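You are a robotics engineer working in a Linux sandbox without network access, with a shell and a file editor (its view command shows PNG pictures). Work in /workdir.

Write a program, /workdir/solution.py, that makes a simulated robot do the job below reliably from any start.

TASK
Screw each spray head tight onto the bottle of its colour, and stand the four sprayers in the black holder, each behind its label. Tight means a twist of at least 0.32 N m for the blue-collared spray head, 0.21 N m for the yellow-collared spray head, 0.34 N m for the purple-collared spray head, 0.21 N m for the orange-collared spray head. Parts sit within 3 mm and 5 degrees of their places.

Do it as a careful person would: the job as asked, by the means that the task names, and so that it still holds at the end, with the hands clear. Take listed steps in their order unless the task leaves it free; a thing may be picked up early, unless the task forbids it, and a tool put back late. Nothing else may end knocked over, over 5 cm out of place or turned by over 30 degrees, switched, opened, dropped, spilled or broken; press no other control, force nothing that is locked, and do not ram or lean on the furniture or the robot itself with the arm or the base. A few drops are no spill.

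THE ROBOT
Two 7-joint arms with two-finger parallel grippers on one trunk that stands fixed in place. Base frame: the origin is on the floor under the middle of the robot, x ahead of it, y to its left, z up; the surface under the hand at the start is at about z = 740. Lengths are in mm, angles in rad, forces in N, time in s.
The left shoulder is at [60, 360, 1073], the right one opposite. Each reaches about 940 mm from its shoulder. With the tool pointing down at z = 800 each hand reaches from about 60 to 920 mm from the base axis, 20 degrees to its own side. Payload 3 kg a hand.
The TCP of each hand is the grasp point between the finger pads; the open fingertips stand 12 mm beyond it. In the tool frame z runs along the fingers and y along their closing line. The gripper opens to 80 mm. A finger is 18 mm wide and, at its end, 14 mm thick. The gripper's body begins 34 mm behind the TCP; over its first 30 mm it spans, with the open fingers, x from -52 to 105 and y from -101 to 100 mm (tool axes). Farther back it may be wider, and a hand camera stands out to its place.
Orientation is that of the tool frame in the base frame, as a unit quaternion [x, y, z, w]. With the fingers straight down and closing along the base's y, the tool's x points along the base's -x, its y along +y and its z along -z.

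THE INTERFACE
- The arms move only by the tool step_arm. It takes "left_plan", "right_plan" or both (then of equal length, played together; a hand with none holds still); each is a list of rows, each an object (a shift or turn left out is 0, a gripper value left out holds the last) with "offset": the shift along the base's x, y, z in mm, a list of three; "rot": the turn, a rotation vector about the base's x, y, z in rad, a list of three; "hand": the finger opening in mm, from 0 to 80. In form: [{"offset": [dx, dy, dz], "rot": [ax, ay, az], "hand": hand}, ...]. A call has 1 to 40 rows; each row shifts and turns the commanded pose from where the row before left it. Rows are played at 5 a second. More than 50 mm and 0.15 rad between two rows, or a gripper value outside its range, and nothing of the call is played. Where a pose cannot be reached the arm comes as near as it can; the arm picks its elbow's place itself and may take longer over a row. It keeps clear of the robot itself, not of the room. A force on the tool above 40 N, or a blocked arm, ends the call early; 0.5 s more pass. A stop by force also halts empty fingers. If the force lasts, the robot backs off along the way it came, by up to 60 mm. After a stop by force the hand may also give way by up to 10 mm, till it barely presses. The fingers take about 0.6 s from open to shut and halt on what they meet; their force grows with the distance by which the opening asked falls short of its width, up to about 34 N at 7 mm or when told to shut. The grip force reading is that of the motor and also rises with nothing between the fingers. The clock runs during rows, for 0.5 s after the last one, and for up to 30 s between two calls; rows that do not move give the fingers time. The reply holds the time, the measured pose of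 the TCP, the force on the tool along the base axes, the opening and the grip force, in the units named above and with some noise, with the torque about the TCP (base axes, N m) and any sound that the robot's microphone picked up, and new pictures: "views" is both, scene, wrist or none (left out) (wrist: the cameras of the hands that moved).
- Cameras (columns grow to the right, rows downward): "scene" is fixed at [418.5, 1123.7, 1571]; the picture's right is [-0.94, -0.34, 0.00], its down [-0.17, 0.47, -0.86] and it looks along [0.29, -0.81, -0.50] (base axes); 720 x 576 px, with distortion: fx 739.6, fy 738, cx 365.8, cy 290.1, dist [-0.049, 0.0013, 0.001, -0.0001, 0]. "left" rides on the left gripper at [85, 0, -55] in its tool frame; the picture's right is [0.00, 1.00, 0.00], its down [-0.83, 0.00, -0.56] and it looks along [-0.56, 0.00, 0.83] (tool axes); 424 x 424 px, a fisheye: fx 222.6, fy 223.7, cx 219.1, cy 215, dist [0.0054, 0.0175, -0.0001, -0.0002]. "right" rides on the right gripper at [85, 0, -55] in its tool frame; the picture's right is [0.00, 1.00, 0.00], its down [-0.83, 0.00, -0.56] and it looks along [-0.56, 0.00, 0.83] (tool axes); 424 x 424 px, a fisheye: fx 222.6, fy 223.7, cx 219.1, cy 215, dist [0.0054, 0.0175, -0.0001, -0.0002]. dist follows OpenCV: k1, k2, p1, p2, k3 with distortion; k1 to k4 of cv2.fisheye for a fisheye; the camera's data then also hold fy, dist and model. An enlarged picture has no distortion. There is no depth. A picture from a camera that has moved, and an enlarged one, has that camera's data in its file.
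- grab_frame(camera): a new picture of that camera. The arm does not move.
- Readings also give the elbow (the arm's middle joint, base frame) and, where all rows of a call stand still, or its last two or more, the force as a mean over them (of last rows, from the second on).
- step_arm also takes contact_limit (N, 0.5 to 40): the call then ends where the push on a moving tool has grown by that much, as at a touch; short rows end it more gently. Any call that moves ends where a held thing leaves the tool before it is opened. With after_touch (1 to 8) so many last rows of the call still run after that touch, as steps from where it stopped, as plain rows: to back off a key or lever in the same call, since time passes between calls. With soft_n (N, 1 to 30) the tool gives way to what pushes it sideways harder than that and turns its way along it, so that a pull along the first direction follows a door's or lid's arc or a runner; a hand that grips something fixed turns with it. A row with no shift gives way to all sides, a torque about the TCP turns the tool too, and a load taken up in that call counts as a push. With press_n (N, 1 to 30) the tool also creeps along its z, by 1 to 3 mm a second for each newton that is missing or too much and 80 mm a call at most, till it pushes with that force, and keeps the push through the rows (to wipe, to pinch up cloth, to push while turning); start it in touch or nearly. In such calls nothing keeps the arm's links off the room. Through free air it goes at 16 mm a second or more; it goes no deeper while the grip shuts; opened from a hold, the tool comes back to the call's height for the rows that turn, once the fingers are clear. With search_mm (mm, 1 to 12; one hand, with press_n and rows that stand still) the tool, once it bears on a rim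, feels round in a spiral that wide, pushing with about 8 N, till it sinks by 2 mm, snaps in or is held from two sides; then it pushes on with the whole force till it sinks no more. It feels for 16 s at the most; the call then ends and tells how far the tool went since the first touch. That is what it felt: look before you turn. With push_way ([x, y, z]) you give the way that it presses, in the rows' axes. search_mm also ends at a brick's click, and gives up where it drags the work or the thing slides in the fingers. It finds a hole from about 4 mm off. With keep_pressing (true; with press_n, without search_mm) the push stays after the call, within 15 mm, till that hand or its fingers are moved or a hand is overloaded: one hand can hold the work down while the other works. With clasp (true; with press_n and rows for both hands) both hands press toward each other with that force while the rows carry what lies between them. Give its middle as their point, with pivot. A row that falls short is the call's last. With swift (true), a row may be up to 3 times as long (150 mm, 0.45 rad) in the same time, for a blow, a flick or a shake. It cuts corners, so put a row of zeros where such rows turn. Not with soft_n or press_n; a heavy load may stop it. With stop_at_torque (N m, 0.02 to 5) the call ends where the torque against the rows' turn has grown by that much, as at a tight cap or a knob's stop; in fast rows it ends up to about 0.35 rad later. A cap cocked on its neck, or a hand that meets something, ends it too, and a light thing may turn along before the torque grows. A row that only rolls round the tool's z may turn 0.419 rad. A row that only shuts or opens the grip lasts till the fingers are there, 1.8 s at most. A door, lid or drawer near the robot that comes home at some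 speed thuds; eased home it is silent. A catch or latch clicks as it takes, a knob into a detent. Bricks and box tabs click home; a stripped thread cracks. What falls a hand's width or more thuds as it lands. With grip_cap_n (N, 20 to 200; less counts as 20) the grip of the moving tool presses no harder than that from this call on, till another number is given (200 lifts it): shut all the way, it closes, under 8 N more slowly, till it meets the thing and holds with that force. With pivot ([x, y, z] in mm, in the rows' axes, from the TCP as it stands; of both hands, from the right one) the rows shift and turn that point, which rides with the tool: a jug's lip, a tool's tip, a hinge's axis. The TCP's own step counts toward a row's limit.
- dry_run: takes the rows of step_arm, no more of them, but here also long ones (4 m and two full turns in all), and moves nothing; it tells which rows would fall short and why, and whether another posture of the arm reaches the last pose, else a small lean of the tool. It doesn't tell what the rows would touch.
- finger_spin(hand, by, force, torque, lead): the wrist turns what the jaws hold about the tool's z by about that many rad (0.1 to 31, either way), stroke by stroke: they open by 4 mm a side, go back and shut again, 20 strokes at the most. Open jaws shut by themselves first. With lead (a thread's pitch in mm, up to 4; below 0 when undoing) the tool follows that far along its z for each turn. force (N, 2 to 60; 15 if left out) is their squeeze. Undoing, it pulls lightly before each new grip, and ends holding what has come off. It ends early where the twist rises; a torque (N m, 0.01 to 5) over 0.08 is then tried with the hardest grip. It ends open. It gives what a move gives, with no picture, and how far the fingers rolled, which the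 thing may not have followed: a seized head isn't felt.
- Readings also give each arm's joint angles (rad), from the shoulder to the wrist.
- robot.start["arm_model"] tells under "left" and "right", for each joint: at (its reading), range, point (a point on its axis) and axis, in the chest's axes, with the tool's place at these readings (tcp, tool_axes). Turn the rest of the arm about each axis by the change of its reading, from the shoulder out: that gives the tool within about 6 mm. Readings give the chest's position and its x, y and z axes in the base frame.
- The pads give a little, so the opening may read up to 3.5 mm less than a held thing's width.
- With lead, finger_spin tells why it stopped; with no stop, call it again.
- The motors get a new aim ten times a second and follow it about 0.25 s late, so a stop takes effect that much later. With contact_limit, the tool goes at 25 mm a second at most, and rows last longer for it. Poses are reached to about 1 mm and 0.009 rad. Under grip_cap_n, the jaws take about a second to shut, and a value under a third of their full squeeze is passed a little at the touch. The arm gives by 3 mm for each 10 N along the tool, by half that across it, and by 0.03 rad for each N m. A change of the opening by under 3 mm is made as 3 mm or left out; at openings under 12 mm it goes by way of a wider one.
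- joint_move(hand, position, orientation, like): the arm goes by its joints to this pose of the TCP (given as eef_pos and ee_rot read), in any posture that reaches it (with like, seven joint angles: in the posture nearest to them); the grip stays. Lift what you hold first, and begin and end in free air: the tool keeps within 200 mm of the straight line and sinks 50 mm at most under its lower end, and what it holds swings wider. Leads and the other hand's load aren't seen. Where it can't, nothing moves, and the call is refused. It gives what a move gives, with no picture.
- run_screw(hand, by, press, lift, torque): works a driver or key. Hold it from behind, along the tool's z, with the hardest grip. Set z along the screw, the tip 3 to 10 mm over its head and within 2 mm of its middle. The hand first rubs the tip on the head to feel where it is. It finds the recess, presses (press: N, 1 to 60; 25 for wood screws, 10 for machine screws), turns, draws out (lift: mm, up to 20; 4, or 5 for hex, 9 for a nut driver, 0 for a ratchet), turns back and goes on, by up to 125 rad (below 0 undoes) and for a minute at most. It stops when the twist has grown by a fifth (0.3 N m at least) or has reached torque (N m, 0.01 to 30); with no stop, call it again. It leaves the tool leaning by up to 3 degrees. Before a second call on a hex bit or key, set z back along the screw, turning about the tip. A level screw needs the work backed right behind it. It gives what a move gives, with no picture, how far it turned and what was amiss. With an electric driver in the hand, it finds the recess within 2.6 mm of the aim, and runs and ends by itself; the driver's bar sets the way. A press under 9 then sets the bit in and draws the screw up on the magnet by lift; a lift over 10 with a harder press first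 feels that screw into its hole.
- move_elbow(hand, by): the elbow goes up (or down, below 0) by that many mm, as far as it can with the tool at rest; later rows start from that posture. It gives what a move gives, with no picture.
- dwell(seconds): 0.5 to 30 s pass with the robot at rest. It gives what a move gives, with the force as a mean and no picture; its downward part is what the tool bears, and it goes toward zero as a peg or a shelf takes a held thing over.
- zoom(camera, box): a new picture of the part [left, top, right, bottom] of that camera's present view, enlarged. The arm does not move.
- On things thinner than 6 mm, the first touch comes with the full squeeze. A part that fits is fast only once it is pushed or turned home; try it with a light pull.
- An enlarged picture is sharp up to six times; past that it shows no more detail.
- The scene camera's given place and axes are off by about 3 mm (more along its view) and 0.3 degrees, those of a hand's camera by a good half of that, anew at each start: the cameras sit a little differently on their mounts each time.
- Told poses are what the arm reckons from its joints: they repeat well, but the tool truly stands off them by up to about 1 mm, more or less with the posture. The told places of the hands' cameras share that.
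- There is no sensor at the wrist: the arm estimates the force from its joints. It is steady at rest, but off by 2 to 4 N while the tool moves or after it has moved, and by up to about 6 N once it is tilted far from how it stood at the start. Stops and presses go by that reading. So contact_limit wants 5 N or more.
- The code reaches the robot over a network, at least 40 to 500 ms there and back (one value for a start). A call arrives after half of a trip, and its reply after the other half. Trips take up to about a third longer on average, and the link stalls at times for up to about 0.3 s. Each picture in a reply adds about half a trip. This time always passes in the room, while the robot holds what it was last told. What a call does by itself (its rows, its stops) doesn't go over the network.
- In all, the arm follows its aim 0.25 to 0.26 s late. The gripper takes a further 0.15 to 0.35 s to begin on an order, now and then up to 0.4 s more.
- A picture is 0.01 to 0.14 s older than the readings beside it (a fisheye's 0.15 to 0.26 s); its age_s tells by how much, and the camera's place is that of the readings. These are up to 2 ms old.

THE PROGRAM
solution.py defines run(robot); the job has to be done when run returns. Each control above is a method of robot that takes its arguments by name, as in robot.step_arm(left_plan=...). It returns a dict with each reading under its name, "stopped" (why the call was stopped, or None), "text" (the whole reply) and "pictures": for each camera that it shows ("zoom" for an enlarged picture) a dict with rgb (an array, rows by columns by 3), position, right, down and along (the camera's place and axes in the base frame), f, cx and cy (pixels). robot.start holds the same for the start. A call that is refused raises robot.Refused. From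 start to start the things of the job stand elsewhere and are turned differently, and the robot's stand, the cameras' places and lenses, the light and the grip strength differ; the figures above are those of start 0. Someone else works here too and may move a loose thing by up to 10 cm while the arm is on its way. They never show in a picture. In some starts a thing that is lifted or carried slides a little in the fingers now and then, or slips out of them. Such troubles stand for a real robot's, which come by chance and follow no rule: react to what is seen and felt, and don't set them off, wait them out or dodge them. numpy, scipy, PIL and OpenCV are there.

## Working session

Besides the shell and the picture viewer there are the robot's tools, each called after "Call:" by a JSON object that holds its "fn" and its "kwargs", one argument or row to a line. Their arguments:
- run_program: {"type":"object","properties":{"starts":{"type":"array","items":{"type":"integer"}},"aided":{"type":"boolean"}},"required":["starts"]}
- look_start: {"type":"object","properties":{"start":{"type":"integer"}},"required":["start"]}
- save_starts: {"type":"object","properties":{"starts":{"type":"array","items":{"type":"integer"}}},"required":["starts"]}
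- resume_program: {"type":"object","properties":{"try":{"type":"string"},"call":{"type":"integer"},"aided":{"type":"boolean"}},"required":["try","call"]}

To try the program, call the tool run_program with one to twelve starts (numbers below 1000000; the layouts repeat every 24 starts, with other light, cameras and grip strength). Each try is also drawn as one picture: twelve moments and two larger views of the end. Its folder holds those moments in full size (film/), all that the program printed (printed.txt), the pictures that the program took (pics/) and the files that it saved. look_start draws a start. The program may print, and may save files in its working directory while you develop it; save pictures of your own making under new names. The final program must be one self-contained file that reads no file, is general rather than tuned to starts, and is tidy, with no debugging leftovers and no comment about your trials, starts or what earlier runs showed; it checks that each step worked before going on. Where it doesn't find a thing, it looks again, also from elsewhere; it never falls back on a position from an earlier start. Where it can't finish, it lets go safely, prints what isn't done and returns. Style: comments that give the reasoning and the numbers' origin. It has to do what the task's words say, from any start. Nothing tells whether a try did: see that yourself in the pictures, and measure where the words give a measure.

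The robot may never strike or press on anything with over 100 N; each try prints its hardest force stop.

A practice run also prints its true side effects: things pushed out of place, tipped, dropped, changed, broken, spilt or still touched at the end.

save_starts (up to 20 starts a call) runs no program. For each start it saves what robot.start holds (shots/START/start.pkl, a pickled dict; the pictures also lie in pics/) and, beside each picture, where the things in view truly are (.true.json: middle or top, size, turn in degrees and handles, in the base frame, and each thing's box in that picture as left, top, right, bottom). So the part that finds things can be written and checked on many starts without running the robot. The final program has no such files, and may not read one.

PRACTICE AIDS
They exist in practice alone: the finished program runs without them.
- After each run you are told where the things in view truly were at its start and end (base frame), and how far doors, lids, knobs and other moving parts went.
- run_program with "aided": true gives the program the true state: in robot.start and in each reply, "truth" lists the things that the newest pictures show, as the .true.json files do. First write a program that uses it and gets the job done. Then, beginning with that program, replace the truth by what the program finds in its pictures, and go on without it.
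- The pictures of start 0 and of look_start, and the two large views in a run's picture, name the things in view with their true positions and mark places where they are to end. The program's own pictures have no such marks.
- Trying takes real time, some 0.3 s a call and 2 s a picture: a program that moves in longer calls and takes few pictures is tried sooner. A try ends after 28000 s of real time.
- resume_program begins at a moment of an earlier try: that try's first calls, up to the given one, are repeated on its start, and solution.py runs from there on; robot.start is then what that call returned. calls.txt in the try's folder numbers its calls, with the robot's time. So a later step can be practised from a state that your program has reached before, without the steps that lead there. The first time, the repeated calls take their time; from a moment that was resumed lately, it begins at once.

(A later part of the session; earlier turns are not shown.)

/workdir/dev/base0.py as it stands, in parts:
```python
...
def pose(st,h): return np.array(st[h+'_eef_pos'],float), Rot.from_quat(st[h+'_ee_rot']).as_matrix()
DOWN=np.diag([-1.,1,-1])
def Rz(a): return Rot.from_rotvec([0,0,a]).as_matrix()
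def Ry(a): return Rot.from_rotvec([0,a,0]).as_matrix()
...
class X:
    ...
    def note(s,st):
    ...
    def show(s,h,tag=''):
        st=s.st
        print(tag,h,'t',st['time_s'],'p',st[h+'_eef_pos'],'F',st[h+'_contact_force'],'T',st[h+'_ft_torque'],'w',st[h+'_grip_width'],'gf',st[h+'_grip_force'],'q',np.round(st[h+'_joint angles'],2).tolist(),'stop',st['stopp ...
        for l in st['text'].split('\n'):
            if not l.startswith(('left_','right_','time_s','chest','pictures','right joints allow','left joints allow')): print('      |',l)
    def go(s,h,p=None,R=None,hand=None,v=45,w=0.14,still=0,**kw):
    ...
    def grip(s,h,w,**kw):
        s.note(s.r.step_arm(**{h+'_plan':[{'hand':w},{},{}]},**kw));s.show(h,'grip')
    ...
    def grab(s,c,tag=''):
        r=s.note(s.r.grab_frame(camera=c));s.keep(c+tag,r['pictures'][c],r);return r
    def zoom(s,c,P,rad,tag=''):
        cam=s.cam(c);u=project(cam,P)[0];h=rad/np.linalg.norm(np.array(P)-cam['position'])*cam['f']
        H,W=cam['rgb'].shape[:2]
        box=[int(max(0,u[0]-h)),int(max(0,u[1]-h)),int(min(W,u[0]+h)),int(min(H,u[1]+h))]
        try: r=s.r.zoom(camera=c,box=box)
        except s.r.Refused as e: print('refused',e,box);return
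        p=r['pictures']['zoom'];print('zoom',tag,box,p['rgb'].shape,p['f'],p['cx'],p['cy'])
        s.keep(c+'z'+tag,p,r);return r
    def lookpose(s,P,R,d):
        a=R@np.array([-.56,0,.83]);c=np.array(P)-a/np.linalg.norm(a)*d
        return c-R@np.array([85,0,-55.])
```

View /workdir/pics/a.png

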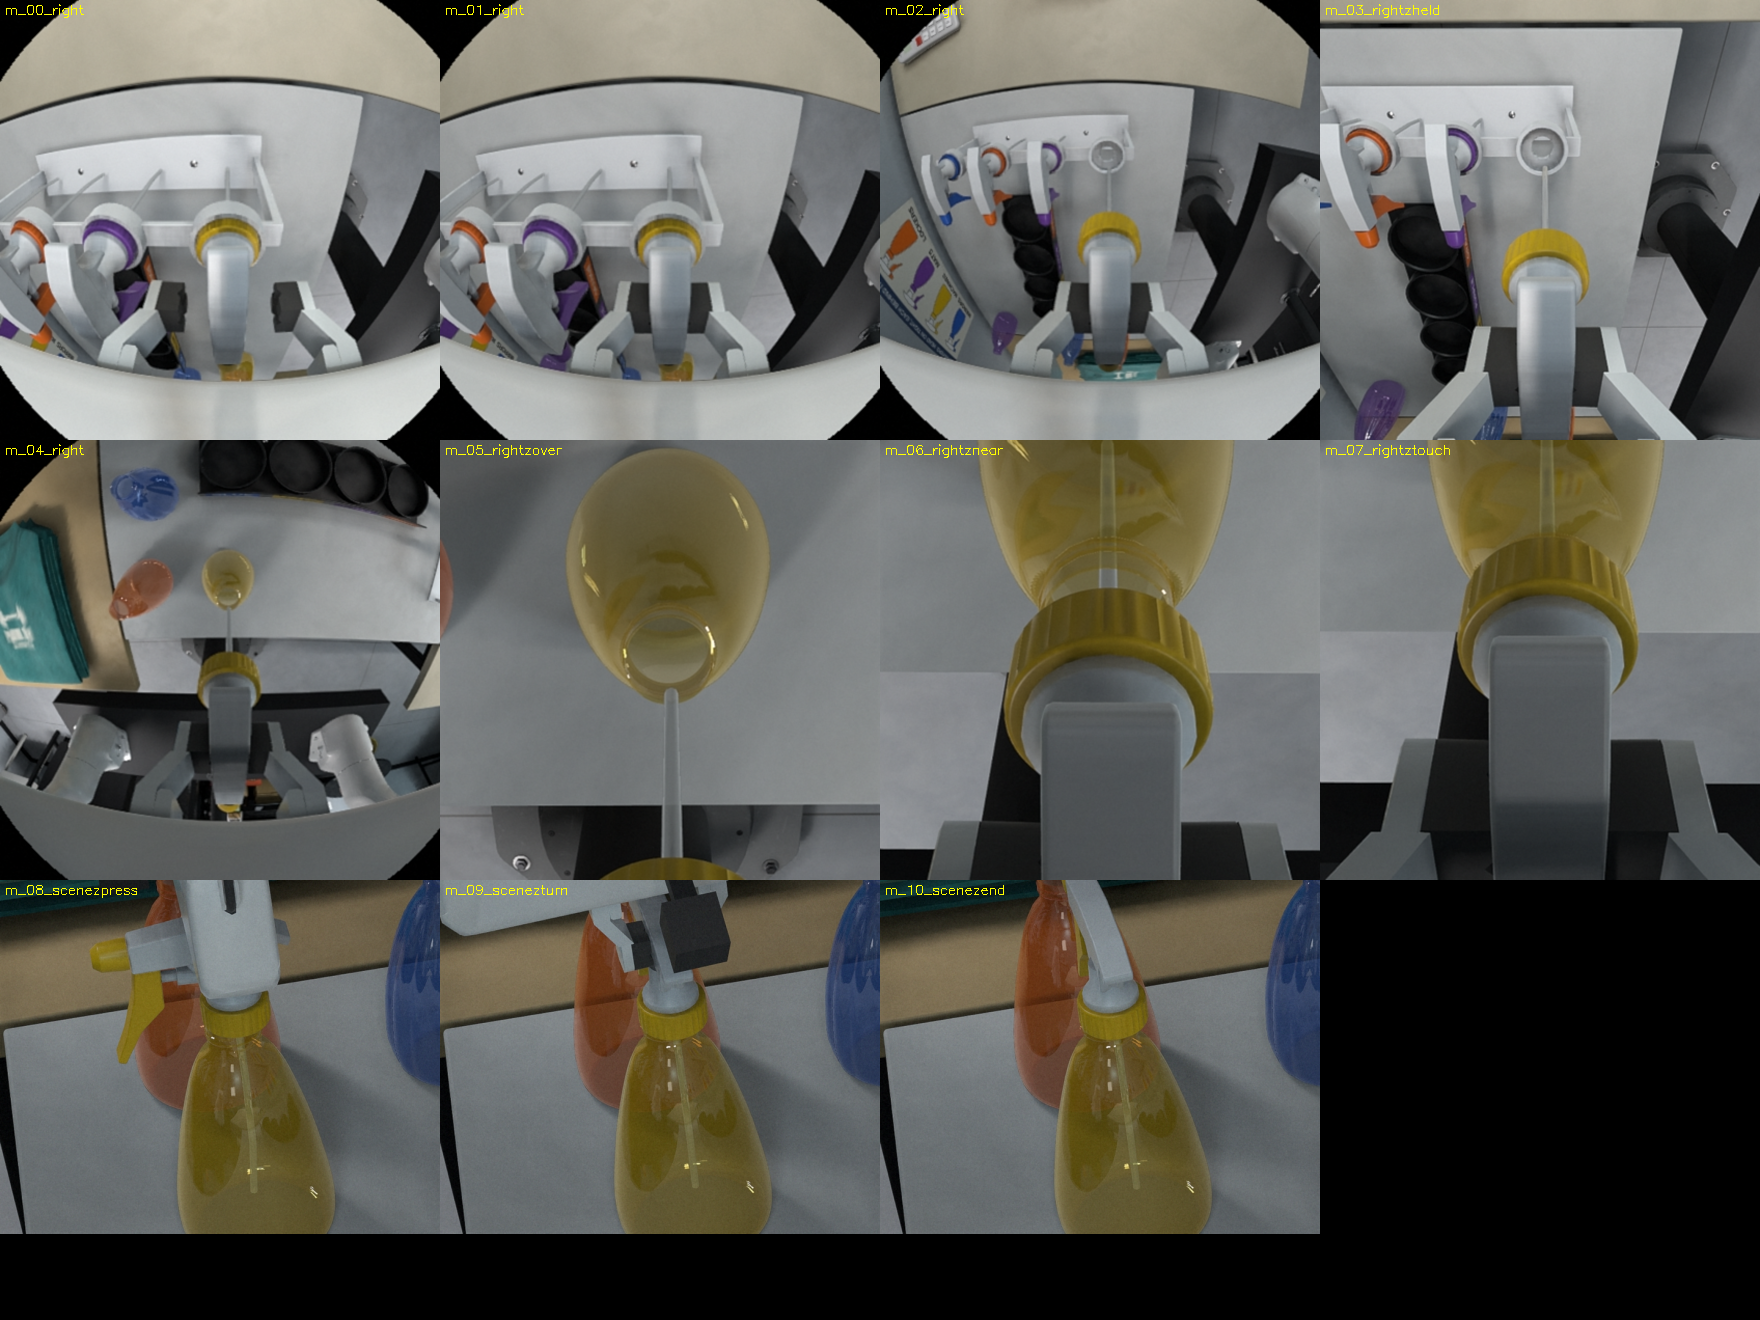

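```bash
cd /workdir && cat > dev/tr.py <<'E'
def tr(x,r,col='yellow'):
    print('    TRUE',[(t['centre'],t.get('yaw'),t.get('tilt'),t.get('foot_top_z')) if 'trig' not in t['name'] else t['now'] for t in r.get('truth') or [] if col in t['name']])
E
cat > dev/e3.py <<'E'
def run(robot):
    x=X(robot)
    x.note(robot.dwell(seconds=0.5))
    def rel(d,n=1,still=0,**kw):
        x.note(robot.step_arm(right_plan=[{'offset':(np.array(d,float)/n).tolist()}]*n+[{}]*still,**kw));x.show('right',str(d))
    rel([0,0,-14],3,2)
    for d in [[-.5,0],[-.5,0],[-.5,0],[-.5,0],[-.5,0],[-.5,0],[1.5,-1],[0,.5],[0,1],[0,.5],[0,.5]]:
        rel(d+[0],1,3)
        z=x.st['right_eef_pos'][2]
        rel([0,0,-14],14,contact_limit=5)
        tr(x,robot.grab_frame(camera='right'))
        rel([0,0,z-x.st['right_eef_pos'][2]],2,2)
    rel([1.5,0,-3],2,2)
    x.note(robot.step_arm(right_plan=[{}]*5,press_n=10,search_mm=4));x.show('right','search')
    tr(x,x.zoom('scene',[482,-30,870],60,'press'))
E
cat dev/base0.py dev/tr.py dev/e3.py > solution.py
```

```text
(no output)
```

Call:
{"fn": "resume_program", "kwargs": {
  "try": "005_start6",
  "call": 14,
  "aided": true
}}

```text
start 6: the program ran to its end; ended at 125 s after 50 calls; force stops 0; side effects: washed yellow head is still touched; picture: runs/006_start6/film.png
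truly, at the start (base frame, mm): blue bottle middle [617.0, 81.0, 809.0], turned -81.0 degrees; yellow bottle middle [482.0, -30.0, 811.0], turned -97.0 degrees; purple bottle middle [834.0, 55.0, 809.0], turned -53.0 degrees; orange bottle middle [475.0, 104.0, 811.0], turned -23.0 degrees; blue-collared spray head middle [713.0, -485.0, 839.0], turned -90.0 degrees; yellow-collared spray head middle [503.0, -485.0, 839.0], turned -90.0 degrees; purple-collared spray head middle [573.0, -485.0, 839.0], turned -90.0 degrees; orange-collared spray head middle [643.0, -485.0, 839.0], turned -90.0 degrees; yellow trigger middle [503.0, -457.0, 885.0], turned to -0.0 degrees (shut 0.0, open 20.0); purple trigger middle [573.0, -457.0, 885.0], turned to -0.0 degrees (shut 0.0, open 20.0); orange trigger middle [643.0, -457.0, 885.0], turned to -0.0 degrees (shut 0.0, open 20.0); blue trigger middle [713.0, -457.0, 885.0], turned to -0.0 degrees (shut 0.0, open 20.0)
truly, at the end (base frame, mm): blue bottle middle [617.0, 81.0, 809.0], turned -81.0 degrees; yellow bottle middle [485.0, -29.0, 811.0], turned -96.0 degrees; purple bottle middle [834.0, 55.0, 809.0], turned -53.0 degrees; orange bottle middle [475.0, 104.0, 811.0], turned -23.0 degrees; blue-collared spray head middle [713.0, -485.0, 839.0], turned -90.0 degrees; yellow-collared spray head middle [468.0, -29.0, 845.0], turned 1.0 degrees; purple-collared spray head middle [573.0, -485.0, 839.0], turned -90.0 degrees; orange-collared spray head middle [643.0, -485.0, 839.0], turned -90.0 degrees; yellow trigger middle [440.0, -30.0, 892.0], turned to -0.0 degrees (shut 0.0, open 20.0); folded teal t-shirt middle [467.0, 428.0, 788.0], turned -90.0 degrees; folded teal t-shirt middle [466.0, 423.0, 769.0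], turned -89.0 degrees; folded teal t-shirt middle [462.0, 428.0, 750.0], turned -91.0 degrees; purple trigger middle [573.0, -457.0, 885.0], turned to -0.0 degrees (shut 0.0, open 20.0)
truly, parts that move: yellow trigger turns from 0 (shut) to 20 (open) degrees: -0 at the start, -0 to -0 on the way, -0 at the end; purple trigger turns from 0 (shut) to 20 (open) degrees: -0 at the start, -0 to -0 on the way, -0 at the end; orange trigger turns from 0 (shut) to 20 (open) degrees: -0 at the start, -0 to -0 on the way, -0 at the end; blue trigger turns from 0 (shut) to 20 (open) degrees: -0 at the start, -0 to -0 on the way, -0 at the end
6, 0.01, 0.73, -2.49] stop None
[0, 0.5, 0] right t 92.6 p [480.8, -29.5, 934.1] F [0.7, -0.3, -1.0] T [0.07, -0.17, -0.26] w 14.4 gf 34.0 q [0.73, 0.15, -0.07, 2.26, 0.01, 0.73, -2.49] stop None
[0, 0, -14] right t 96.0 p [481.3, -29.4, 924.3] F [-0.6, 0.2, -0.3] T [0.09, -0.15, -0.19] w 14.4 gf 34.1 q [0.73, 0.17, -0.06, 2.26, 0.02, 0.71, -2.49] stop stopped in row 13 (right hand): the force on the tool changed by as much as was asked; the commanded pose now lies on the row's line, as far along as the tool got
      | stopped in row 13 (right hand): the force on the tool changed by as much as was asked; the commanded pose now lies on the row's line, as far along as the tool got
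    TRUE [([484.0, -29.0, 811.0], -98.0, 0, [740.0, 882.0]), ([467.0, -29.0, 845.0], 0.0, 0, [756.0, 935.0]), -0.0]
[0, 0, 9.800000000000068] right t 97.9 p [480.9, -29.5, 934.3] F [0.9, -0.1, -2.9] T [0.03, 0.07, -0.36] w 14.4 gf 34.0 q [0.73, 0.15, -0.06, 2.26, 0.01, 0.73, -2.49] stop None
[0, 0.5, 0] right t 99.6 p [480.9, -29.4, 934.3] F [0.9, -0.1, -2.9] T [0.02, 0.04, -0.37] w 14.4 gf 33.9 q [0.73, 0.15, -0.06, 2.26, 0.01, 0.73, -2.49] stop None
[0, 0, -14] right t 102.7 p [480.7, -29.3, 924.7] F [1.0, -0.2, -1.0] T [0.09, 0.03, -0.22] w 14.4 gf 34.0 q [0.73, 0.17, -0.06, 2.26, 0.01, 0.7, -2.49] stop stopped in row 12 (right hand): the force on the tool changed by as much as was asked; the commanded pose now lies on the row's line, as far along as the tool got
      | stopped in row 12 (right hand): the force on the tool changed by as much as was asked; the commanded pose now lies on the row's line, as far along as the tool got
    TRUE [([483.0, -29.0, 811.0], -98.0, 0, [740.0, 882.0]), ([466.0, -29.0, 845.0], 0.0, 0, [756.0, 935.0]), -0.0]
[0, 0, 9.599999999999909] right t 104.6 p [480.6, -29.1, 934.0] F [0.8, -0.6, -3.2] T [0.19, 0.04, -0.16] w 14.4 gf 34.5 q [0.73, 0.15, -0.06, 2.26, 0.01, 0.73, -2.48] stop None
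[1.5, 0, -3] right t 106.2 p [482.1, -29.4, 931.1] F [1.0, 0.4, -2.5] T [0.12, 0.12, -0.17] w 14.4 gf 33.6 q [0.72, 0.16, -0.06, 2.26, 0.01, 0.72, -2.49] stop None
search right t 123.9 p [483.1, -29.6, 924.4] F [-1.0, 0.8, 7.2] T [0.05, 0.06, 0.01] w 14.4 gf 33.7 q [0.69, 0.18, -0.03, 2.26, 0.01, 0.7, -2.5] stop None
      | the right tool went since the first touch: [0.5, -0.4, 0.0]
zoom press [214, 211, 290, 286] (579, 720, 3) 5193.1 1234.8 610.0
    TRUE [([485.0, -29.0, 811.0], -96.0, 0, [740.0, 882.0]), ([468.0, -29.0, 845.0], 1.0, 0, [756.0, 935.0]), -0.0]
```

```bash
cd /workdir && cat $(ls -d runs/* | tail -1)/printed.txt | grep -v '| stopped in' | sed 's/ q \[[^]]*\]//' | cut -c1-170
```

```text
[0, 0, -14] right t 32.6 p [482.4, -30.7, 935.5] F [1.7, -0.2, -0.3] T [0.11, 0.03, -0.22] w 14.4 gf 33.8 stop None
[-0.5, 0, 0] right t 34.1 p [481.6, -30.4, 935.6] F [1.7, 0.3, -0.8] T [0.12, 0.05, -0.18] w 14.4 gf 33.8 stop None
[0, 0, -14] right t 36.4 p [481.9, -30.0, 932.2] F [1.4, -0.6, 1.0] T [0.2, 0.15, -0.19] w 14.4 gf 33.6 stop stopped in row 8 (right hand): the force on the tool changed 
    TRUE [([482.0, -30.0, 811.0], -97.0, 0, [740.0, 882.0]), ([467.0, -30.0, 853.0], 0.0, 0, [764.0, 943.0]), -0.0]
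[0, 0, 3.3999999999999773] right t 38.3 p [481.6, -30.1, 935.5] F [2.2, -0.4, -0.7] T [0.15, 0.15, -0.28] w 14.4 gf 34.0 stop None
[-0.5, 0, 0] right t 39.8 p [481.6, -30.1, 935.5] F [2.2, -0.4, -0.7] T [0.17, 0.14, -0.28] w 14.4 gf 34.2 stop None
[0, 0, -14] right t 41.9 p [482.0, -30.4, 932.3] F [1.6, -0.5, -0.3] T [0.14, 0.16, -0.18] w 14.4 gf 34.0 stop stopped in row 7 (right hand): the force on the tool change
    TRUE [([482.0, -30.0, 811.0], -97.0, 0, [740.0, 882.0]), ([467.0, -30.0, 853.0], 0.0, 0, [764.0, 943.0]), -0.0]
[0, 0, 3.2000000000000455] right t 43.8 p [481.6, -30.6, 935.2] F [1.3, -0.6, -0.7] T [0.15, 0.09, -0.14] w 14.4 gf 34.0 stop None
[-0.5, 0, 0] right t 45.3 p [480.6, -30.1, 935.4] F [1.1, -0.7, -0.7] T [0.18, 0.09, -0.17] w 14.4 gf 34.1 stop None
[0, 0, -14] right t 47.4 p [481.0, -30.2, 932.2] F [1.7, -0.7, 0.4] T [0.18, 0.22, -0.07] w 14.4 gf 34.4 stop stopped in row 7 (right hand): the force on the tool changed
    TRUE [([482.0, -30.0, 811.0], -97.0, 0, [740.0, 882.0]), ([466.0, -30.0, 853.0], 0.0, 0, [764.0, 943.0]), -0.0]
[0, 0, 3.199999999999932] right t 49.3 p [480.9, -30.1, 935.0] F [2.3, -0.9, -0.7] T [0.19, 0.22, -0.01] w 14.4 gf 33.6 stop None
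[-0.5, 0, 0] right t 50.8 p [480.8, -30.1, 935.0] F [2.3, -0.9, -0.7] T [0.18, 0.24, 0.0] w 14.4 gf 33.8 stop None
[0, 0, -14] right t 54.4 p [480.8, -30.6, 924.4] F [0.9, -1.0, 0.8] T [0.16, 0.04, -0.04] w 14.4 gf 34.0 stop stopped in row 14 (right hand): the force on the tool change
    TRUE [([483.0, -31.0, 811.0], -98.0, 0, [740.0, 882.0]), ([466.0, -31.0, 845.0], 0.0, 0, [756.0, 935.0]), -0.0]
[0, 0, 10.600000000000023] right t 56.3 p [480.6, -30.6, 934.9] F [0.9, 0.1, -1.1] T [0.19, 0.06, -0.19] w 14.4 gf 34.2 stop None
[-0.5, 0, 0] right t 57.8 p [479.7, -30.2, 934.9] F [1.0, 0.2, -1.0] T [0.22, 0.07, -0.18] w 14.4 gf 34.4 stop None
[0, 0, -14] right t 61.3 p [480.0, -30.5, 924.5] F [0.6, -1.0, 0.3] T [0.35, 0.09, -0.24] w 14.4 gf 33.8 stop stopped in row 14 (right hand): the force on the tool change
    TRUE [([483.0, -31.0, 811.0], -98.0, 0, [740.0, 882.0]), ([465.0, -31.0, 845.0], 0.0, 0, [756.0, 935.0]), -0.0]
[0, 0, 10.399999999999977] right t 63.3 p [480.0, -30.5, 934.9] F [0.1, -0.3, -2.4] T [0.19, -0.12, -0.26] w 14.4 gf 33.7 stop None
[-0.5, 0, 0] right t 64.9 p [478.9, -30.1, 934.8] F [0.4, -0.1, -2.3] T [0.18, -0.07, -0.25] w 14.4 gf 33.9 stop None
[0, 0, -14] right t 68.3 p [479.5, -30.2, 924.5] F [0.5, -1.1, -0.2] T [0.24, -0.01, -0.24] w 14.4 gf 34.4 stop stopped in row 14 (right hand): the force on the tool chan
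    TRUE [([482.0, -31.0, 811.0], -98.0, 0, [740.0, 882.0]), ([465.0, -30.0, 845.0], 0.0, 0, [756.0, 935.0]), -0.0]
[0, 0, 10.299999999999955] right t 70.2 p [479.3, -30.4, 934.7] F [0.9, -0.3, -1.6] T [0.23, 0.11, -0.17] w 14.4 gf 34.4 stop None
[1.5, -1, 0] right t 71.7 p [480.7, -31.6, 934.5] F [1.4, 0.1, -1.2] T [0.12, 0.1, -0.16] w 14.4 gf 34.2 stop None
[0, 0, -14] right t 75.2 p [481.4, -31.6, 924.4] F [0.2, 0.1, -0.1] T [0.14, -0.08, -0.09] w 14.4 gf 34.0 stop stopped in row 14 (right hand): the force on the tool chang
    TRUE [([484.0, -32.0, 811.0], -98.0, 0, [740.0, 882.0]), ([467.0, -32.0, 845.0], 0.0, 0, [756.0, 935.0]), -0.0]
[0, 0, 10.100000000000023] right t 77.1 p [481.1, -31.7, 934.9] F [0.5, -0.6, -1.6] T [0.27, -0.14, -0.17] w 14.4 gf 34.0 stop None
[0, 0.5, 0] right t 78.6 p [481.1, -31.0, 934.7] F [0.6, -1.1, -1.4] T [0.32, -0.14, -0.15] w 14.4 gf 33.9 stop None
[0, 0, -14] right t 82.2 p [481.1, -31.3, 924.5] F [0.9, -0.2, -0.6] T [0.21, -0.09, -0.03] w 14.4 gf 34.1 stop stopped in row 14 (right hand): the force on the tool chan
    TRUE [([484.0, -31.0, 811.0], -98.0, 0, [740.0, 882.0]), ([466.0, -31.0, 845.0], 0.0, 0, [756.0, 935.0]), -0.0]
[0, 0, 10.200000000000045] right t 84.1 p [481.0, -31.2, 934.8] F [0.7, -1.0, -1.2] T [0.17, -0.13, -0.14] w 14.4 gf 34.7 stop None
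[0, 1, 0] right t 85.7 p [481.3, -30.1, 934.5] F [0.5, -0.8, -1.2] T [0.12, -0.2, -0.12] w 14.4 gf 33.9 stop None
[0, 0, -14] right t 89.1 p [480.8, -29.6, 924.6] F [0.4, -1.0, 0.5] T [0.16, -0.13, -0.18] w 14.4 gf 34.1 stop stopped in row 14 (right hand): the force on the tool chang
    TRUE [([483.0, -30.0, 811.0], -98.0, 0, [740.0, 882.0]), ([466.0, -30.0, 845.0], 0.0, 0, [756.0, 935.0]), -0.0]
[0, 0, 9.899999999999977] right t 91.0 p [480.8, -29.5, 934.2] F [0.8, -0.3, -1.1] T [0.09, -0.16, -0.27] w 14.4 gf 33.5 stop None
[0, 0.5, 0] right t 92.6 p [480.8, -29.5, 934.1] F [0.7, -0.3, -1.0] T [0.07, -0.17, -0.26] w 14.4 gf 34.0 stop None
[0, 0, -14] right t 96.0 p [481.3, -29.4, 924.3] F [-0.6, 0.2, -0.3] T [0.09, -0.15, -0.19] w 14.4 gf 34.1 stop stopped in row 13 (right hand): the force on the tool chan
    TRUE [([484.0, -29.0, 811.0], -98.0, 0, [740.0, 882.0]), ([467.0, -29.0, 845.0], 0.0, 0, [756.0, 935.0]), -0.0]
[0, 0, 9.800000000000068] right t 97.9 p [480.9, -29.5, 934.3] F [0.9, -0.1, -2.9] T [0.03, 0.07, -0.36] w 14.4 gf 34.0 stop None
[0, 0.5, 0] right t 99.6 p [480.9, -29.4, 934.3] F [0.9, -0.1, -2.9] T [0.02, 0.04, -0.37] w 14.4 gf 33.9 stop None
[0, 0, -14] right t 102.7 p [480.7, -29.3, 924.7] F [1.0, -0.2, -1.0] T [0.09, 0.03, -0.22] w 14.4 gf 34.0 stop stopped in row 12 (right hand): the force on the tool chan
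    TRUE [([483.0, -29.0, 811.0], -98.0, 0, [740.0, 882.0]), ([466.0, -29.0, 845.0], 0.0, 0, [756.0, 935.0]), -0.0]
[0, 0, 9.599999999999909] right t 104.6 p [480.6, -29.1, 934.0] F [0.8, -0.6, -3.2] T [0.19, 0.04, -0.16] w 14.4 gf 34.5 stop None
[1.5, 0, -3] right t 106.2 p [482.1, -29.4, 931.1] F [1.0, 0.4, -2.5] T [0.12, 0.12, -0.17] w 14.4 gf 33.6 stop None
search right t 123.9 p [483.1, -29.6, 924.4] F [-1.0, 0.8, 7.2] T [0.05, 0.06, 0.01] w 14.4 gf 33.7 stop None
      | the right tool went since the first touch: [0.5, -0.4, 0.0]
zoom press [214, 211, 290, 286] (579, 720, 3) 5193.1 1234.8 610.0
    TRUE [([485.0, -29.0, 811.0], -96.0, 0, [740.0, 882.0]), ([468.0, -29.0, 845.0], 1.0, 0, [756.0, 935.0]), -0.0]
```

```bash
cd /workdir && cat > dev/e4.py <<'E'
def run(robot):
    x=X(robot)
    def rel(d,n=1,still=0,**kw):
        x.note(robot.step_arm(right_plan=[{'offset':(np.array(d,float)/n).tolist()}]*n+[{}]*still,**kw));x.show('right',str(d))
    x.go('left',[350,400,1150])
    R=Rz(np.pi/2)@DOWN
    x.go('right',[503,-502,1000],R,hand=40,still=2)
    x.go('right',[503,-502,930],R,v=15,still=2)
    x.go('right',[503,-502,918],R,v=15,still=2)
    x.grip('right',0)
    rel([0,0,157],8,2)
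    R=Rz(np.pi)@DOWN
    x.go('right',[482,-30,1075],R,still=2)
    x.go('right',[482,-30,950],R,v=15,still=2)
    x.go('right',[482,-30,937],R,v=15,still=2)
    rel([0,0,-16],16,contact_limit=5)
    tr(x,x.grab('right'))
    for k in range(5):
        for i in range(8):
            x.note(robot.step_arm(right_plan=[{'rot':[0,0,-np.pi/32]}]*4,press_n=20));x.show('right','turn')
            tr(x,x.st)
        tr(x,x.zoom('scene',[482,-30,860],90,'turn'))
        p,Rn=pose(x.st,'right')
        x.grip('right',40)
        x.go('right',p+[0,0,35])
        x.note(robot.step_arm(right_plan=[{'rot':[0,0,np.pi/8]}]*8));x.show('right','back')
        x.go('right',p,Rz(np.pi)@Rn,v=10,still=2)
        x.grip('right',0)
E
cat dev/base0.py dev/tr.py dev/e4.py > solution.py
cat > dev/last.sh <<'E'
#!/bin/bash
cat $(ls -d /workdir/runs/* | tail -1)/printed.txt | grep -v '| stopped in' | sed 's/ q \[[^]]*\]//; s/\.0\([],)]\)/\1/g; s/stop None//' | cut -c1-${1:-170}
E
chmod +x dev/last.sh
```

```text
(no output)
```

Call:
{"fn": "run_program", "kwargs": {
  "starts": [6],
  "aided": true
}}

```text
start 6: the program ran to its end; ended at 136 s after 81 calls; force stops 0; side effects: washed yellow head is still touched; picture: runs/007_start6/film.png
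truly, at the start (base frame, mm): blue bottle middle [617.0, 81.0, 809.0], turned -81.0 degrees; yellow bottle middle [482.0, -30.0, 811.0], turned -97.0 degrees; purple bottle middle [834.0, 55.0, 809.0], turned -53.0 degrees; orange bottle middle [475.0, 104.0, 811.0], turned -23.0 degrees; blue-collared spray head middle [713.0, -485.0, 839.0], turned -90.0 degrees; yellow-collared spray head middle [503.0, -485.0, 839.0], turned -90.0 degrees; purple-collared spray head middle [573.0, -485.0, 839.0], turned -90.0 degrees; orange-collared spray head middle [643.0, -485.0, 839.0], turned -90.0 degrees; yellow trigger middle [503.0, -457.0, 885.0], turned to -0.0 degrees (shut 0.0, open 20.0); purple trigger middle [573.0, -457.0, 885.0], turned to -0.0 degrees (shut 0.0, open 20.0); orange trigger middle [643.0, -457.0, 885.0], turned to -0.0 degrees (shut 0.0, open 20.0); blue trigger middle [713.0, -457.0, 885.0], turned to -0.0 degrees (shut 0.0, open 20.0)
truly, at the end (base frame, mm): blue bottle middle [617.0, 81.0, 809.0], turned -81.0 degrees; yellow bottle middle [489.0, -19.0, 811.0], turned 75.0 degrees; purple bottle middle [834.0, 55.0, 809.0], turned -53.0 degrees; orange bottle middle [475.0, 104.0, 811.0], turned -23.0 degrees; blue-collared spray head middle [713.0, -485.0, 839.0], turned -90.0 degrees; yellow-collared spray head middle [506.0, -19.0, 842.0], turned -180.0 degrees; purple-collared spray head middle [573.0, -485.0, 839.0], turned -90.0 degrees; orange-collared spray head middle [643.0, -485.0, 839.0], turned -90.0 degrees; yellow trigger middle [535.0, -19.0, 888.0], turned to -0.0 degrees (shut 0.0, open 20.0); folded teal t-shirt middle [467.0, 428.0, 788.0], turned -90.0 degrees; folded teal t-shirt middle [466.0, 423.0, 769.0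], turned -89.0 degrees; folded teal t-shirt middle [462.0, 428.0, 750.0], turned -91.0 degrees; purple trigger middle [573.0, -457.0, 885.0], turned to -0.0 degrees (shut 0.0, open 20.0)
truly, parts that move: yellow trigger turns from 0 (shut) to 20 (open) degrees: -0 at the start, -0 to -0 on the way, -0 at the end; purple trigger turns from 0 (shut) to 20 (open) degrees: -0 at the start, -0 to -0 on the way, -0 at the end; orange trigger turns from 0 (shut) to 20 (open) degrees: -0 at the start, -0 to -0 on the way, -0 at the end; blue trigger turns from 0 (shut) to 20 (open) degrees: -0 at the start, -0 to -0 on the way, -0 at the end
, 0.22, -0.25, 2.21, 0.14, 0.71, -1.41] stop None
    TRUE [([491.0, -19.0, 811.0], -172.0, 0, [740.0, 882.0]), ([484.0, -3.0, 842.0], -67.0, 0, [753.0, 931.0]), -0.0]
turn right t 119.7 p [490.5, -18.9, 920.1] F [-0.6, -0.6, 18.9] T [0.01, -0.32, 0.18] w 14.4 gf 33.8 q [0.95, 0.22, -0.29, 2.23, 0.15, 0.69, -1.03] stop None
    TRUE [([490.0, -19.0, 811.0], 165.0, 0, [740.0, 882.0]), ([490.0, -2.0, 842.0], -89.0, 0, [753.0, 931.0]), -0.0]
turn right t 121.2 p [490.1, -19.5, 920.0] F [1.5, -0.3, 19.6] T [-0.19, -0.15, 0.01] w 14.4 gf 34.0 q [0.99, 0.22, -0.32, 2.24, 0.15, 0.67, -0.64] stop None
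    TRUE [([490.0, -19.0, 811.0], 143.0, 0, [740.0, 882.0]), ([496.0, -4.0, 842.0], -112.0, 0, [753.0, 931.0]), -0.0]
turn right t 122.8 p [490.5, -19.8, 920.0] F [0.4, -1.3, 20.5] T [-0.04, -0.15, 0.11] w 14.4 gf 34.2 q [1.03, 0.22, -0.36, 2.25, 0.15, 0.65, -0.24] stop None
    TRUE [([490.0, -20.0, 811.0], 120.0, 0, [740.0, 882.0]), ([502.0, -8.0, 842.0], -134.0, 0, [753.0, 931.0]), -0.0]
turn right t 124.3 p [489.9, -19.5, 919.9] F [2.7, -1.1, 19.2] T [-0.18, -0.05, 0.16] w 14.4 gf 33.9 q [1.08, 0.22, -0.41, 2.26, 0.15, 0.64, 0.16] stop None
    TRUE [([490.0, -19.0, 811.0], 98.0, 0, [740.0, 882.0]), ([505.0, -13.0, 842.0], -157.0, 0, [753.0, 931.0]), -0.0]
turn right t 125.8 p [489.7, -19.1, 919.9] F [-0.6, -1.4, 19.9] T [0.07, -0.33, 0.24] w 14.4 gf 33.8 q [1.13, 0.22, -0.46, 2.25, 0.14, 0.64, 0.56] stop None
    TRUE [([489.0, -19.0, 811.0], 75.0, 0, [740.0, 882.0]), ([506.0, -19.0, 842.0], -179.0, 0, [753.0, 931.0]), -0.0]
zoom turn [196, 197, 309, 310] (579, 720, 3) 3445.5 938.1 477.1
    TRUE [([489.0, -19.0, 811.0], 75.0, 0, [740.0, 882.0]), ([506.0, -19.0, 842.0], -179.0, 0, [753.0, 931.0]), -0.0]
grip right t 128.6 p [489.7, -19.3, 919.9] F [-0.8, -1.1, -1.2] T [0.14, -0.1, 0.01] w 40.4 gf 0.0 q [1.13, 0.22, -0.45, 2.26, 0.14, 0.65, 0.56] stop None
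go right t 129.5 p [487.5, -20.4, 944.5] F [-1.2, -1.6, -1.5] T [0.23, -0.24, -0.07] w 40.4 gf 0.1 q [1.13, 0.16, -0.46, 2.25, 0.1, 0.71, 0.6] stop None
back right t 131.9 p [488.4, -20.2, 944.2] F [0.7, -1.9, -0.7] T [0.44, 0.03, -0.21] w 40.4 gf 0.0 q [0.83, 0.18, -0.17, 2.18, 0.05, 0.83, -2.52] stop None
go right t 133.6 p [489.2, -19.1, 920.7] F [0.7, 0.7, -0.8] T [0.14, 0.12, -0.12] w 40.4 gf 0.0 q [0.82, 0.23, -0.16, 2.18, 0.07, 0.78, -2.53] stop None
grip right t 135.6 p [489.1, -19.1, 920.7] F [0.6, 0.6, -0.8] T [0.14, 0.14, -0.12] w 14.4 gf 33.7 q [0.82, 0.23, -0.16, 2.18, 0.07, 0.78, -2.53] stop None
```

```bash
cd /workdir && dev/last.sh | tail -n +9 | perl -0pe 's/\n +TRUE/ TRUE/g; s/right t //g; s/, \[7\d\d, \d\d\d\]\)/)/g; s/, /,/g'
```

```text
bash: perl: command not found
```

```bash
cd /workdir && cat > dev/last.py <<'E'
import sys,glob,re
d=sorted(glob.glob('/workdir/runs/*'))[-1] if len(sys.argv)<2 else glob.glob('/workdir/runs/'+sys.argv[1]+'*')[0]
t=open(d+'/printed.txt').read()
t='\n'.join(l for l in t.split('\n') if '| stopped in' not in l and not l.startswith('zoom'))
for a,b in [(r' q \[[^]]*\]',''),(r'\.0([],)])',r'\1'),('stop None',''),(r'\n +TRUE',' TRUE'),('right t ',''),(r', \[7\d\d, \d\d\d\]\)',')'),(', ',','),(r'; the commanded[^T\n]*',' ')]: t=re.sub(a,b,t)
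print(t)
E
python3 dev/last.py | tail -n +9
```

```text
go 22.8 p [481.6,-30.2,937.7] F [0.2,-0.5,-1.5] T [0.21,-0.07,-0.03] w 14.4 gf 34.1 
[0,0,-16] 25.2 p [482,-30,932.7] F [-0.3,-0.1,-0.9] T [0.16,-0.14,0] w 14.4 gf 34.5 stop stopped in row 8 (right hand): the force on the tool changed by as much as was asked TRUE [([482,-30,811],-97,0),([464,-30,853],0,0),-0]
turn 27.0 p [482.7,-28.8,924.3] F [-4.7,-2.4,18.4] T [0.04,0.01,-0.09] w 14.4 gf 34.3  TRUE [([482,-29,811],-102,0),([466,-22,845],-22,0),-0]
turn 28.6 p [482.9,-28.4,924.1] F [-3.4,-2.7,19.3] T [0.11,0.07,-0.25] w 14.4 gf 34.2  TRUE [([482,-28,811],-102,0),([470,-16,845],-45,0),-0]
turn 30.1 p [482.9,-28.4,923.9] F [-1.4,-1.5,20.5] T [-0.01,0.12,-0.14] w 14.4 gf 33.8  TRUE [([483,-28,811],-103,0),([476,-12,845],-67,0),-0]
turn 31.7 p [483.1,-28.1,923.6] F [0.1,-1.7,21] T [-0.08,0,-0.01] w 14.4 gf 34.2  TRUE [([483,-28,811],-103,0),([483,-11,844],-90,0),-0]
turn 33.2 p [483.2,-27.9,923.4] F [-2.3,-1.7,21.8] T [0.11,-0.02,-0.07] w 14.4 gf 33.5  TRUE [([483,-28,811],-104,0),([489,-12,844],-112,0),-0]
turn 34.8 p [483.3,-27.6,923.1] F [-0.5,-2.4,21.5] T [-0.02,-0.02,-0.2] w 14.4 gf 34.4  TRUE [([483,-27,811],-104,0),([495,-15,844],-135,0),-0]
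turn 36.3 p [483.4,-27.6,923] F [0.2,-0.2,19.8] T [0.12,0.22,-0.26] w 14.4 gf 34.0  TRUE [([483,-27,811],-104,0),([499,-21,844],-157,0),-0]
turn 38.0 p [483.4,-27.5,922.7] F [1.1,0.8,20.6] T [0.21,-0.01,-0.18] w 14.4 gf 34.1  TRUE [([483,-27,811],-105,0),([500,-27,844],-180,0),-0] TRUE [([483,-27,811],-105,0),([500,-27,844],-180,0),-0]
grip 40.9 p [483.2,-27.5,922.7] F [0.9,-1,0.4] T [0.24,-0.01,-0.26] w 40.4 gf 0.0 
go 41.9 p [481.7,-30.6,947.1] F [0,0.3,0.7] T [0.2,0.01,-0.28] w 40.4 gf 0.1 
back 44.2 p [482.7,-30.4,946.9] F [0.7,-0.3,-0.5] T [0.04,0.03,-0.12] w 40.4 gf 0.0 
go 46.0 p [482.9,-27.3,923.2] F [1.2,-0.4,-0.8] T [0.17,0.02,-0.15] w 40.4 gf 0.1 
grip 47.9 p [482.8,-27.3,923.2] F [1.2,-0.4,-0.8] T [0.19,0.02,-0.18] w 14.4 gf 33.4 
turn 49.5 p [483.7,-25.4,922.9] F [-3.2,-3.2,19.9] T [0.23,-0.16,-0.13] w 14.4 gf 34.1  TRUE [([484,-25,811],-109,0),([500,-32,843],157,0),-0]
turn 51.0 p [483.9,-25,922.7] F [-1.8,-1,19] T [-0.05,-0.12,-0.1] w 14.4 gf 33.8  TRUE [([484,-25,811],-110,0),([496,-37,843],135,0),-0]
turn 52.5 p [484.1,-25.1,922.5] F [-0.2,1.7,18.4] T [-0.13,-0.32,-0.22] w 14.4 gf 34.1  TRUE [([484,-25,811],-110,0),([491,-41,843],113,0),-0]
turn 54.0 p [484.4,-24.6,922.2] F [-2.3,-1.5,21.4] T [0.2,-0.37,-0.12] w 14.4 gf 34.0  TRUE [([484,-25,811],-110,0),([484,-42,843],90,0),-0]
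turn 55.5 p [484.7,-24.8,922] F [-1.2,1.1,20.8] T [-0.03,-0.14,-0.17] w 14.4 gf 34.2  TRUE [([484,-25,811],-110,0),([478,-41,843],67,0),-0]
turn 57.0 p [484.9,-24.9,921.7] F [1.3,-1,20.2] T [-0.25,0.03,-0.15] w 14.4 gf 33.8  TRUE [([484,-25,811],-111,0),([472,-37,842],45,0),-0]
turn 58.6 p [485.1,-25.1,921.4] F [1.4,-0.6,20.9] T [-0.28,0.07,0.01] w 14.4 gf 34.0  TRUE [([484,-25,811],-111,0),([469,-32,842],23,0),-0]
turn 60.1 p [485,-24.9,921.1] F [1.7,-1.1,21.3] T [0.06,0.08,-0.02] w 14.4 gf 34.0  TRUE [([484,-25,811],-111,0),([467,-25,842],0,0),-0] TRUE [([484,-25,811],-111,0),([467,-25,842],0,0),-0]
grip 62.7 p [484.9,-24.9,921.2] F [0.9,-0.1,-0.3] T [0.37,0.08,-0.13] w 40.4 gf 0.0 
go 63.7 p [482.6,-27.2,945.1] F [0.9,-0.3,-1.7] T [0.32,0.21,-0.1] w 40.4 gf 0.0 
back 66.1 p [483.4,-27.2,945.6] F [0.4,0,-1.7] T [0.22,0.01,0.03] w 40.4 gf 0.0 
go 67.8 p [484.2,-24.7,920.7] F [-0.3,-2.1,-0.6] T [0.28,-0.08,-0.17] w 40.4 gf 0.1 
grip 69.6 p [484.2,-24.7,920.7] F [-0.3,-2.1,-0.6] T [0.29,-0.09,-0.18] w 14.4 gf 33.7 
turn 71.1 p [485.9,-23.8,920.7] F [-0.1,-2.4,19.7] T [0.17,0.22,0.04] w 14.4 gf 33.6  TRUE [([485,-24,811],-128,0),([470,-17,842],-22,0),-0]
turn 72.7 p [486.5,-23.1,920.3] F [-1.6,-0.7,19.9] T [0.13,-0.05,-0.02] w 14.4 gf 33.9  TRUE [([486,-23,811],-151,0),([474,-11,842],-45,0),-0]
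turn 74.3 p [487,-23.1,920.4] F [0.7,-0.7,20.5] T [0.15,-0.08,0] w 14.4 gf 33.8  TRUE [([487,-23,811],-173,0),([480,-7,842],-67,0),-0]
turn 75.8 p [486.3,-23.2,920.4] F [3.1,0.8,17.6] T [0.1,-0.12,-0.04] w 14.4 gf 34.2  TRUE [([486,-23,811],165,0),([486,-6,842],-89,0),-0]
turn 77.3 p [486.6,-23.1,920.4] F [1.3,-1.5,22.3] T [0.05,-0.1,-0.05] w 14.4 gf 33.8  TRUE [([486,-23,811],142,0),([493,-7,842],-112,0),-0]
turn 78.9 p [486.2,-23.8,920.4] F [1.6,-2.4,18.5] T [-0.07,-0.2,-0.1] w 14.4 gf 33.7  TRUE [([486,-24,811],120,0),([498,-11,842],-135,0),-0]
turn 80.5 p [486.5,-23.5,920.4] F [1,-0.9,22.1] T [-0.07,-0.06,-0.05] w 14.4 gf 34.3  TRUE [([486,-23,811],97,0),([502,-17,842],-157,0),-0]
turn 82.1 p [486.6,-23,920.2] F [1.1,-0.8,19] T [0.09,0,-0.09] w 14.4 gf 34.1  TRUE [([486,-23,811],75,0),([503,-23,842],-179,0),-0] TRUE [([486,-23,811],75,0),([503,-23,842],-180,0),-0]
grip 84.8 p [486.6,-23.1,920.3] F [0.4,0,0.1] T [0.07,0.06,-0.18] w 40.4 gf 0.2 
go 85.7 p [483.7,-25.1,944.2] F [1.1,1,-1.4] T [0.07,-0.13,-0.1] w 40.4 gf 0.1 
back 88.0 p [484.2,-25.4,944.6] F [0.3,-0.6,0.3] T [0.19,-0.12,-0.17] w 40.4 gf 0.1 
go 89.8 p [486.7,-22.2,920.4] F [-0.8,-0.3,-1.2] T [0.12,-0.25,-0.06] w 40.4 gf 0.0 
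grip 91.7 p [486.7,-22.2,920.4] F [-0.8,-0.3,-1.2] T [0.13,-0.24,-0.04] w 14.4 gf 33.6 
turn 93.2 p [487.9,-19.9,920.1] F [-2.2,-1.3,20.3] T [0.25,-0.31,0.09] w 14.4 gf 34.0  TRUE [([487,-20,811],52,0),([503,-26,842],158,0),-0]
turn 94.8 p [488.1,-20.7,919.8] F [0,-1,19.3] T [0.21,-0.26,-0.06] w 14.4 gf 33.7  TRUE [([488,-20,811],30,0),([500,-32,842],136,0),-0]
turn 96.3 p [488.5,-21.1,919.8] F [-0.3,-2.7,20.7] T [0.35,-0.25,-0.04] w 14.4 gf 34.5  TRUE [([488,-21,811],7,0),([495,-36,842],113,0),-0]
turn 97.9 p [488.2,-20.4,919.8] F [-0.5,0,19] T [-0.01,-0.11,-0.1] w 14.4 gf 33.8  TRUE [([488,-20,811],-15,0),([488,-37,842],91,0),-0]
turn 99.5 p [489.2,-21.3,919.9] F [2.2,-0.3,20.7] T [-0.12,0,-0.14] w 14.4 gf 34.0  TRUE [([489,-21,811],-37,0),([483,-37,842],68,0),-0]
turn 101.1 p [488.3,-21.4,919.7] F [1.6,-1.2,19] T [-0.15,-0.09,-0.01] w 14.4 gf 34.3  TRUE [([488,-21,811],-60,0),([476,-33,842],46,0),-0]
turn 102.6 p [488.3,-20.2,919.8] F [-0.3,-0.6,21.6] T [-0.09,-0.04,-0.02] w 14.4 gf 33.6  TRUE [([488,-20,811],-83,0),([472,-27,842],23,0),-0]
turn 104.2 p [488.2,-20.6,919.7] F [0.9,-1.7,20.5] T [0.26,0.02,0.1] w 14.4 gf 33.9  TRUE [([488,-20,811],-105,0),([471,-21,842],1,0),-0] TRUE [([488,-20,811],-105,0),([471,-21,842],1,0),-0]
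grip 106.8 p [488.1,-20.6,919.7] F [0.9,-0.1,-1.5] T [0.21,0.11,-0.15] w 40.4 gf 0.0 
go 107.8 p [486.4,-23,943.8] F [1.1,1.5,-1] T [0.05,-0.08,-0.17] w 40.4 gf 0.1 
back 110.1 p [486.1,-22.6,944.8] F [0.7,-1.7,-1.4] T [0.24,-0.06,-0.33] w 40.4 gf 0.1 
go 111.8 p [488.4,-20.2,919.2] F [0.4,-1.5,-0.6] T [0.22,-0.13,-0.13] w 40.4 gf 0.1 
grip 113.5 p [488.3,-20.2,920.4] F [-0.2,-1.6,3.4] T [0.23,-0.1,-0.18] w 14.4 gf 34.3 
turn 115.1 p [489.7,-19.2,920.1] F [-0.3,-2.5,18] T [0.29,-0.03,0.07] w 14.4 gf 34.6  TRUE [([489,-19,811],-128,0),([474,-13,842],-22,0),-0]
turn 116.6 p [490.6,-18.8,920.1] F [2.7,-1.8,20.8] T [0.27,0.04,0.05] w 14.4 gf 33.9  TRUE [([490,-19,811],-150,0),([478,-7,842],-44,0),-0]
turn 118.1 p [490.7,-18.7,920.1] F [0.8,-0.8,19.7] T [0.21,-0.15,0.04] w 14.4 gf 33.8  TRUE [([491,-19,811],-172,0),([484,-3,842],-67,0),-0]
turn 119.7 p [490.5,-18.9,920.1] F [-0.6,-0.6,18.9] T [0.01,-0.32,0.18] w 14.4 gf 33.8  TRUE [([490,-19,811],165,0),([490,-2,842],-89,0),-0]
turn 121.2 p [490.1,-19.5,920] F [1.5,-0.3,19.6] T [-0.19,-0.15,0.01] w 14.4 gf 34.0  TRUE [([490,-19,811],143,0),([496,-4,842],-112,0),-0]
turn 122.8 p [490.5,-19.8,920] F [0.4,-1.3,20.5] T [-0.04,-0.15,0.11] w 14.4 gf 34.2  TRUE [([490,-20,811],120,0),([502,-8,842],-134,0),-0]
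turn 124.3 p [489.9,-19.5,919.9] F [2.7,-1.1,19.2] T [-0.18,-0.05,0.16] w 14.4 gf 33.9  TRUE [([490,-19,811],98,0),([505,-13,842],-157,0),-0]
turn 125.8 p [489.7,-19.1,919.9] F [-0.6,-1.4,19.9] T [0.07,-0.33,0.24] w 14.4 gf 33.8  TRUE [([489,-19,811],75,0),([506,-19,842],-179,0),-0] TRUE [([489,-19,811],75,0),([506,-19,842],-179,0),-0]
grip 128.6 p [489.7,-19.3,919.9] F [-0.8,-1.1,-1.2] T [0.14,-0.1,0.01] w 40.4 gf 0.0 
go 129.5 p [487.5,-20.4,944.5] F [-1.2,-1.6,-1.5] T [0.23,-0.24,-0.07] w 40.4 gf 0.1 
back 131.9 p [488.4,-20.2,944.2] F [0.7,-1.9,-0.7] T [0.44,0.03,-0.21] w 40.4 gf 0.0 
go 133.6 p [489.2,-19.1,920.7] F [0.7,0.7,-0.8] T [0.14,0.12,-0.12] w 40.4 gf 0.0 
grip 135.6 p [489.1,-19.1,920.7] F [0.6,0.6,-0.8] T [0.14,0.14,-0.12] w 14.4 gf 33.7 
```

```bash
cd /workdir && cat > dev/e5.py <<'E'
def run(robot):
    x=X(robot)
    R=Rz(-np.pi/2)@Ry(np.radians(-56))@DOWN
    P=np.array([500,-300,1150.])
    x.go('left',x.lookpose(P,R,600),R,still=2)
    for a,w in [(0,80),(-90,80),(90,20)]:
        x.go('right',[500,-300,1120],Rz(np.radians(a/2))@DOWN,hand=w)
        x.go('right',[500,-300,1120],Rz(np.radians(a))@DOWN,hand=w,still=3)
        x.zoom('left',P+[0,0,50],125,'hand')
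        x.zoom('left',P+[0,0,-10],60,'fing')
        if a==0: x.zoom('left',[330,-300,1300],330,'arm')
    x.go('left',[400,400,1150],DOWN)
    R=Ry(np.radians(34))@DOWN
    x.go('right',[500,-300,1120],DOWN)
    for y in [-300,-160,-20]:
        P=[700,y,760]
        x.go('right',x.lookpose(P,R,380),R,still=3)
        x.zoom('right',P,170,'top')
    x.go('right',[500,-300,1120],DOWN)
    P=[700,120,760]
    x.go('left',x.lookpose(P,R,380),R,still=3)
    x.zoom('left',P,170,'top');x.grab('left')
    R=Ry(np.radians(-40))@DOWN
    P=[700,120,760]
    x.go('left',x.lookpose(P,R,480)+[0,0,100],R,still=3)
    x.go('left',x.lookpose(P,R,480)+[0,-150,0],R,still=3)
    x.zoom('left',[660,-150,760],80,'front')
E
cat dev/base0.py dev/tr.py dev/e5.py > solution.py
```

```text
(no output)
```

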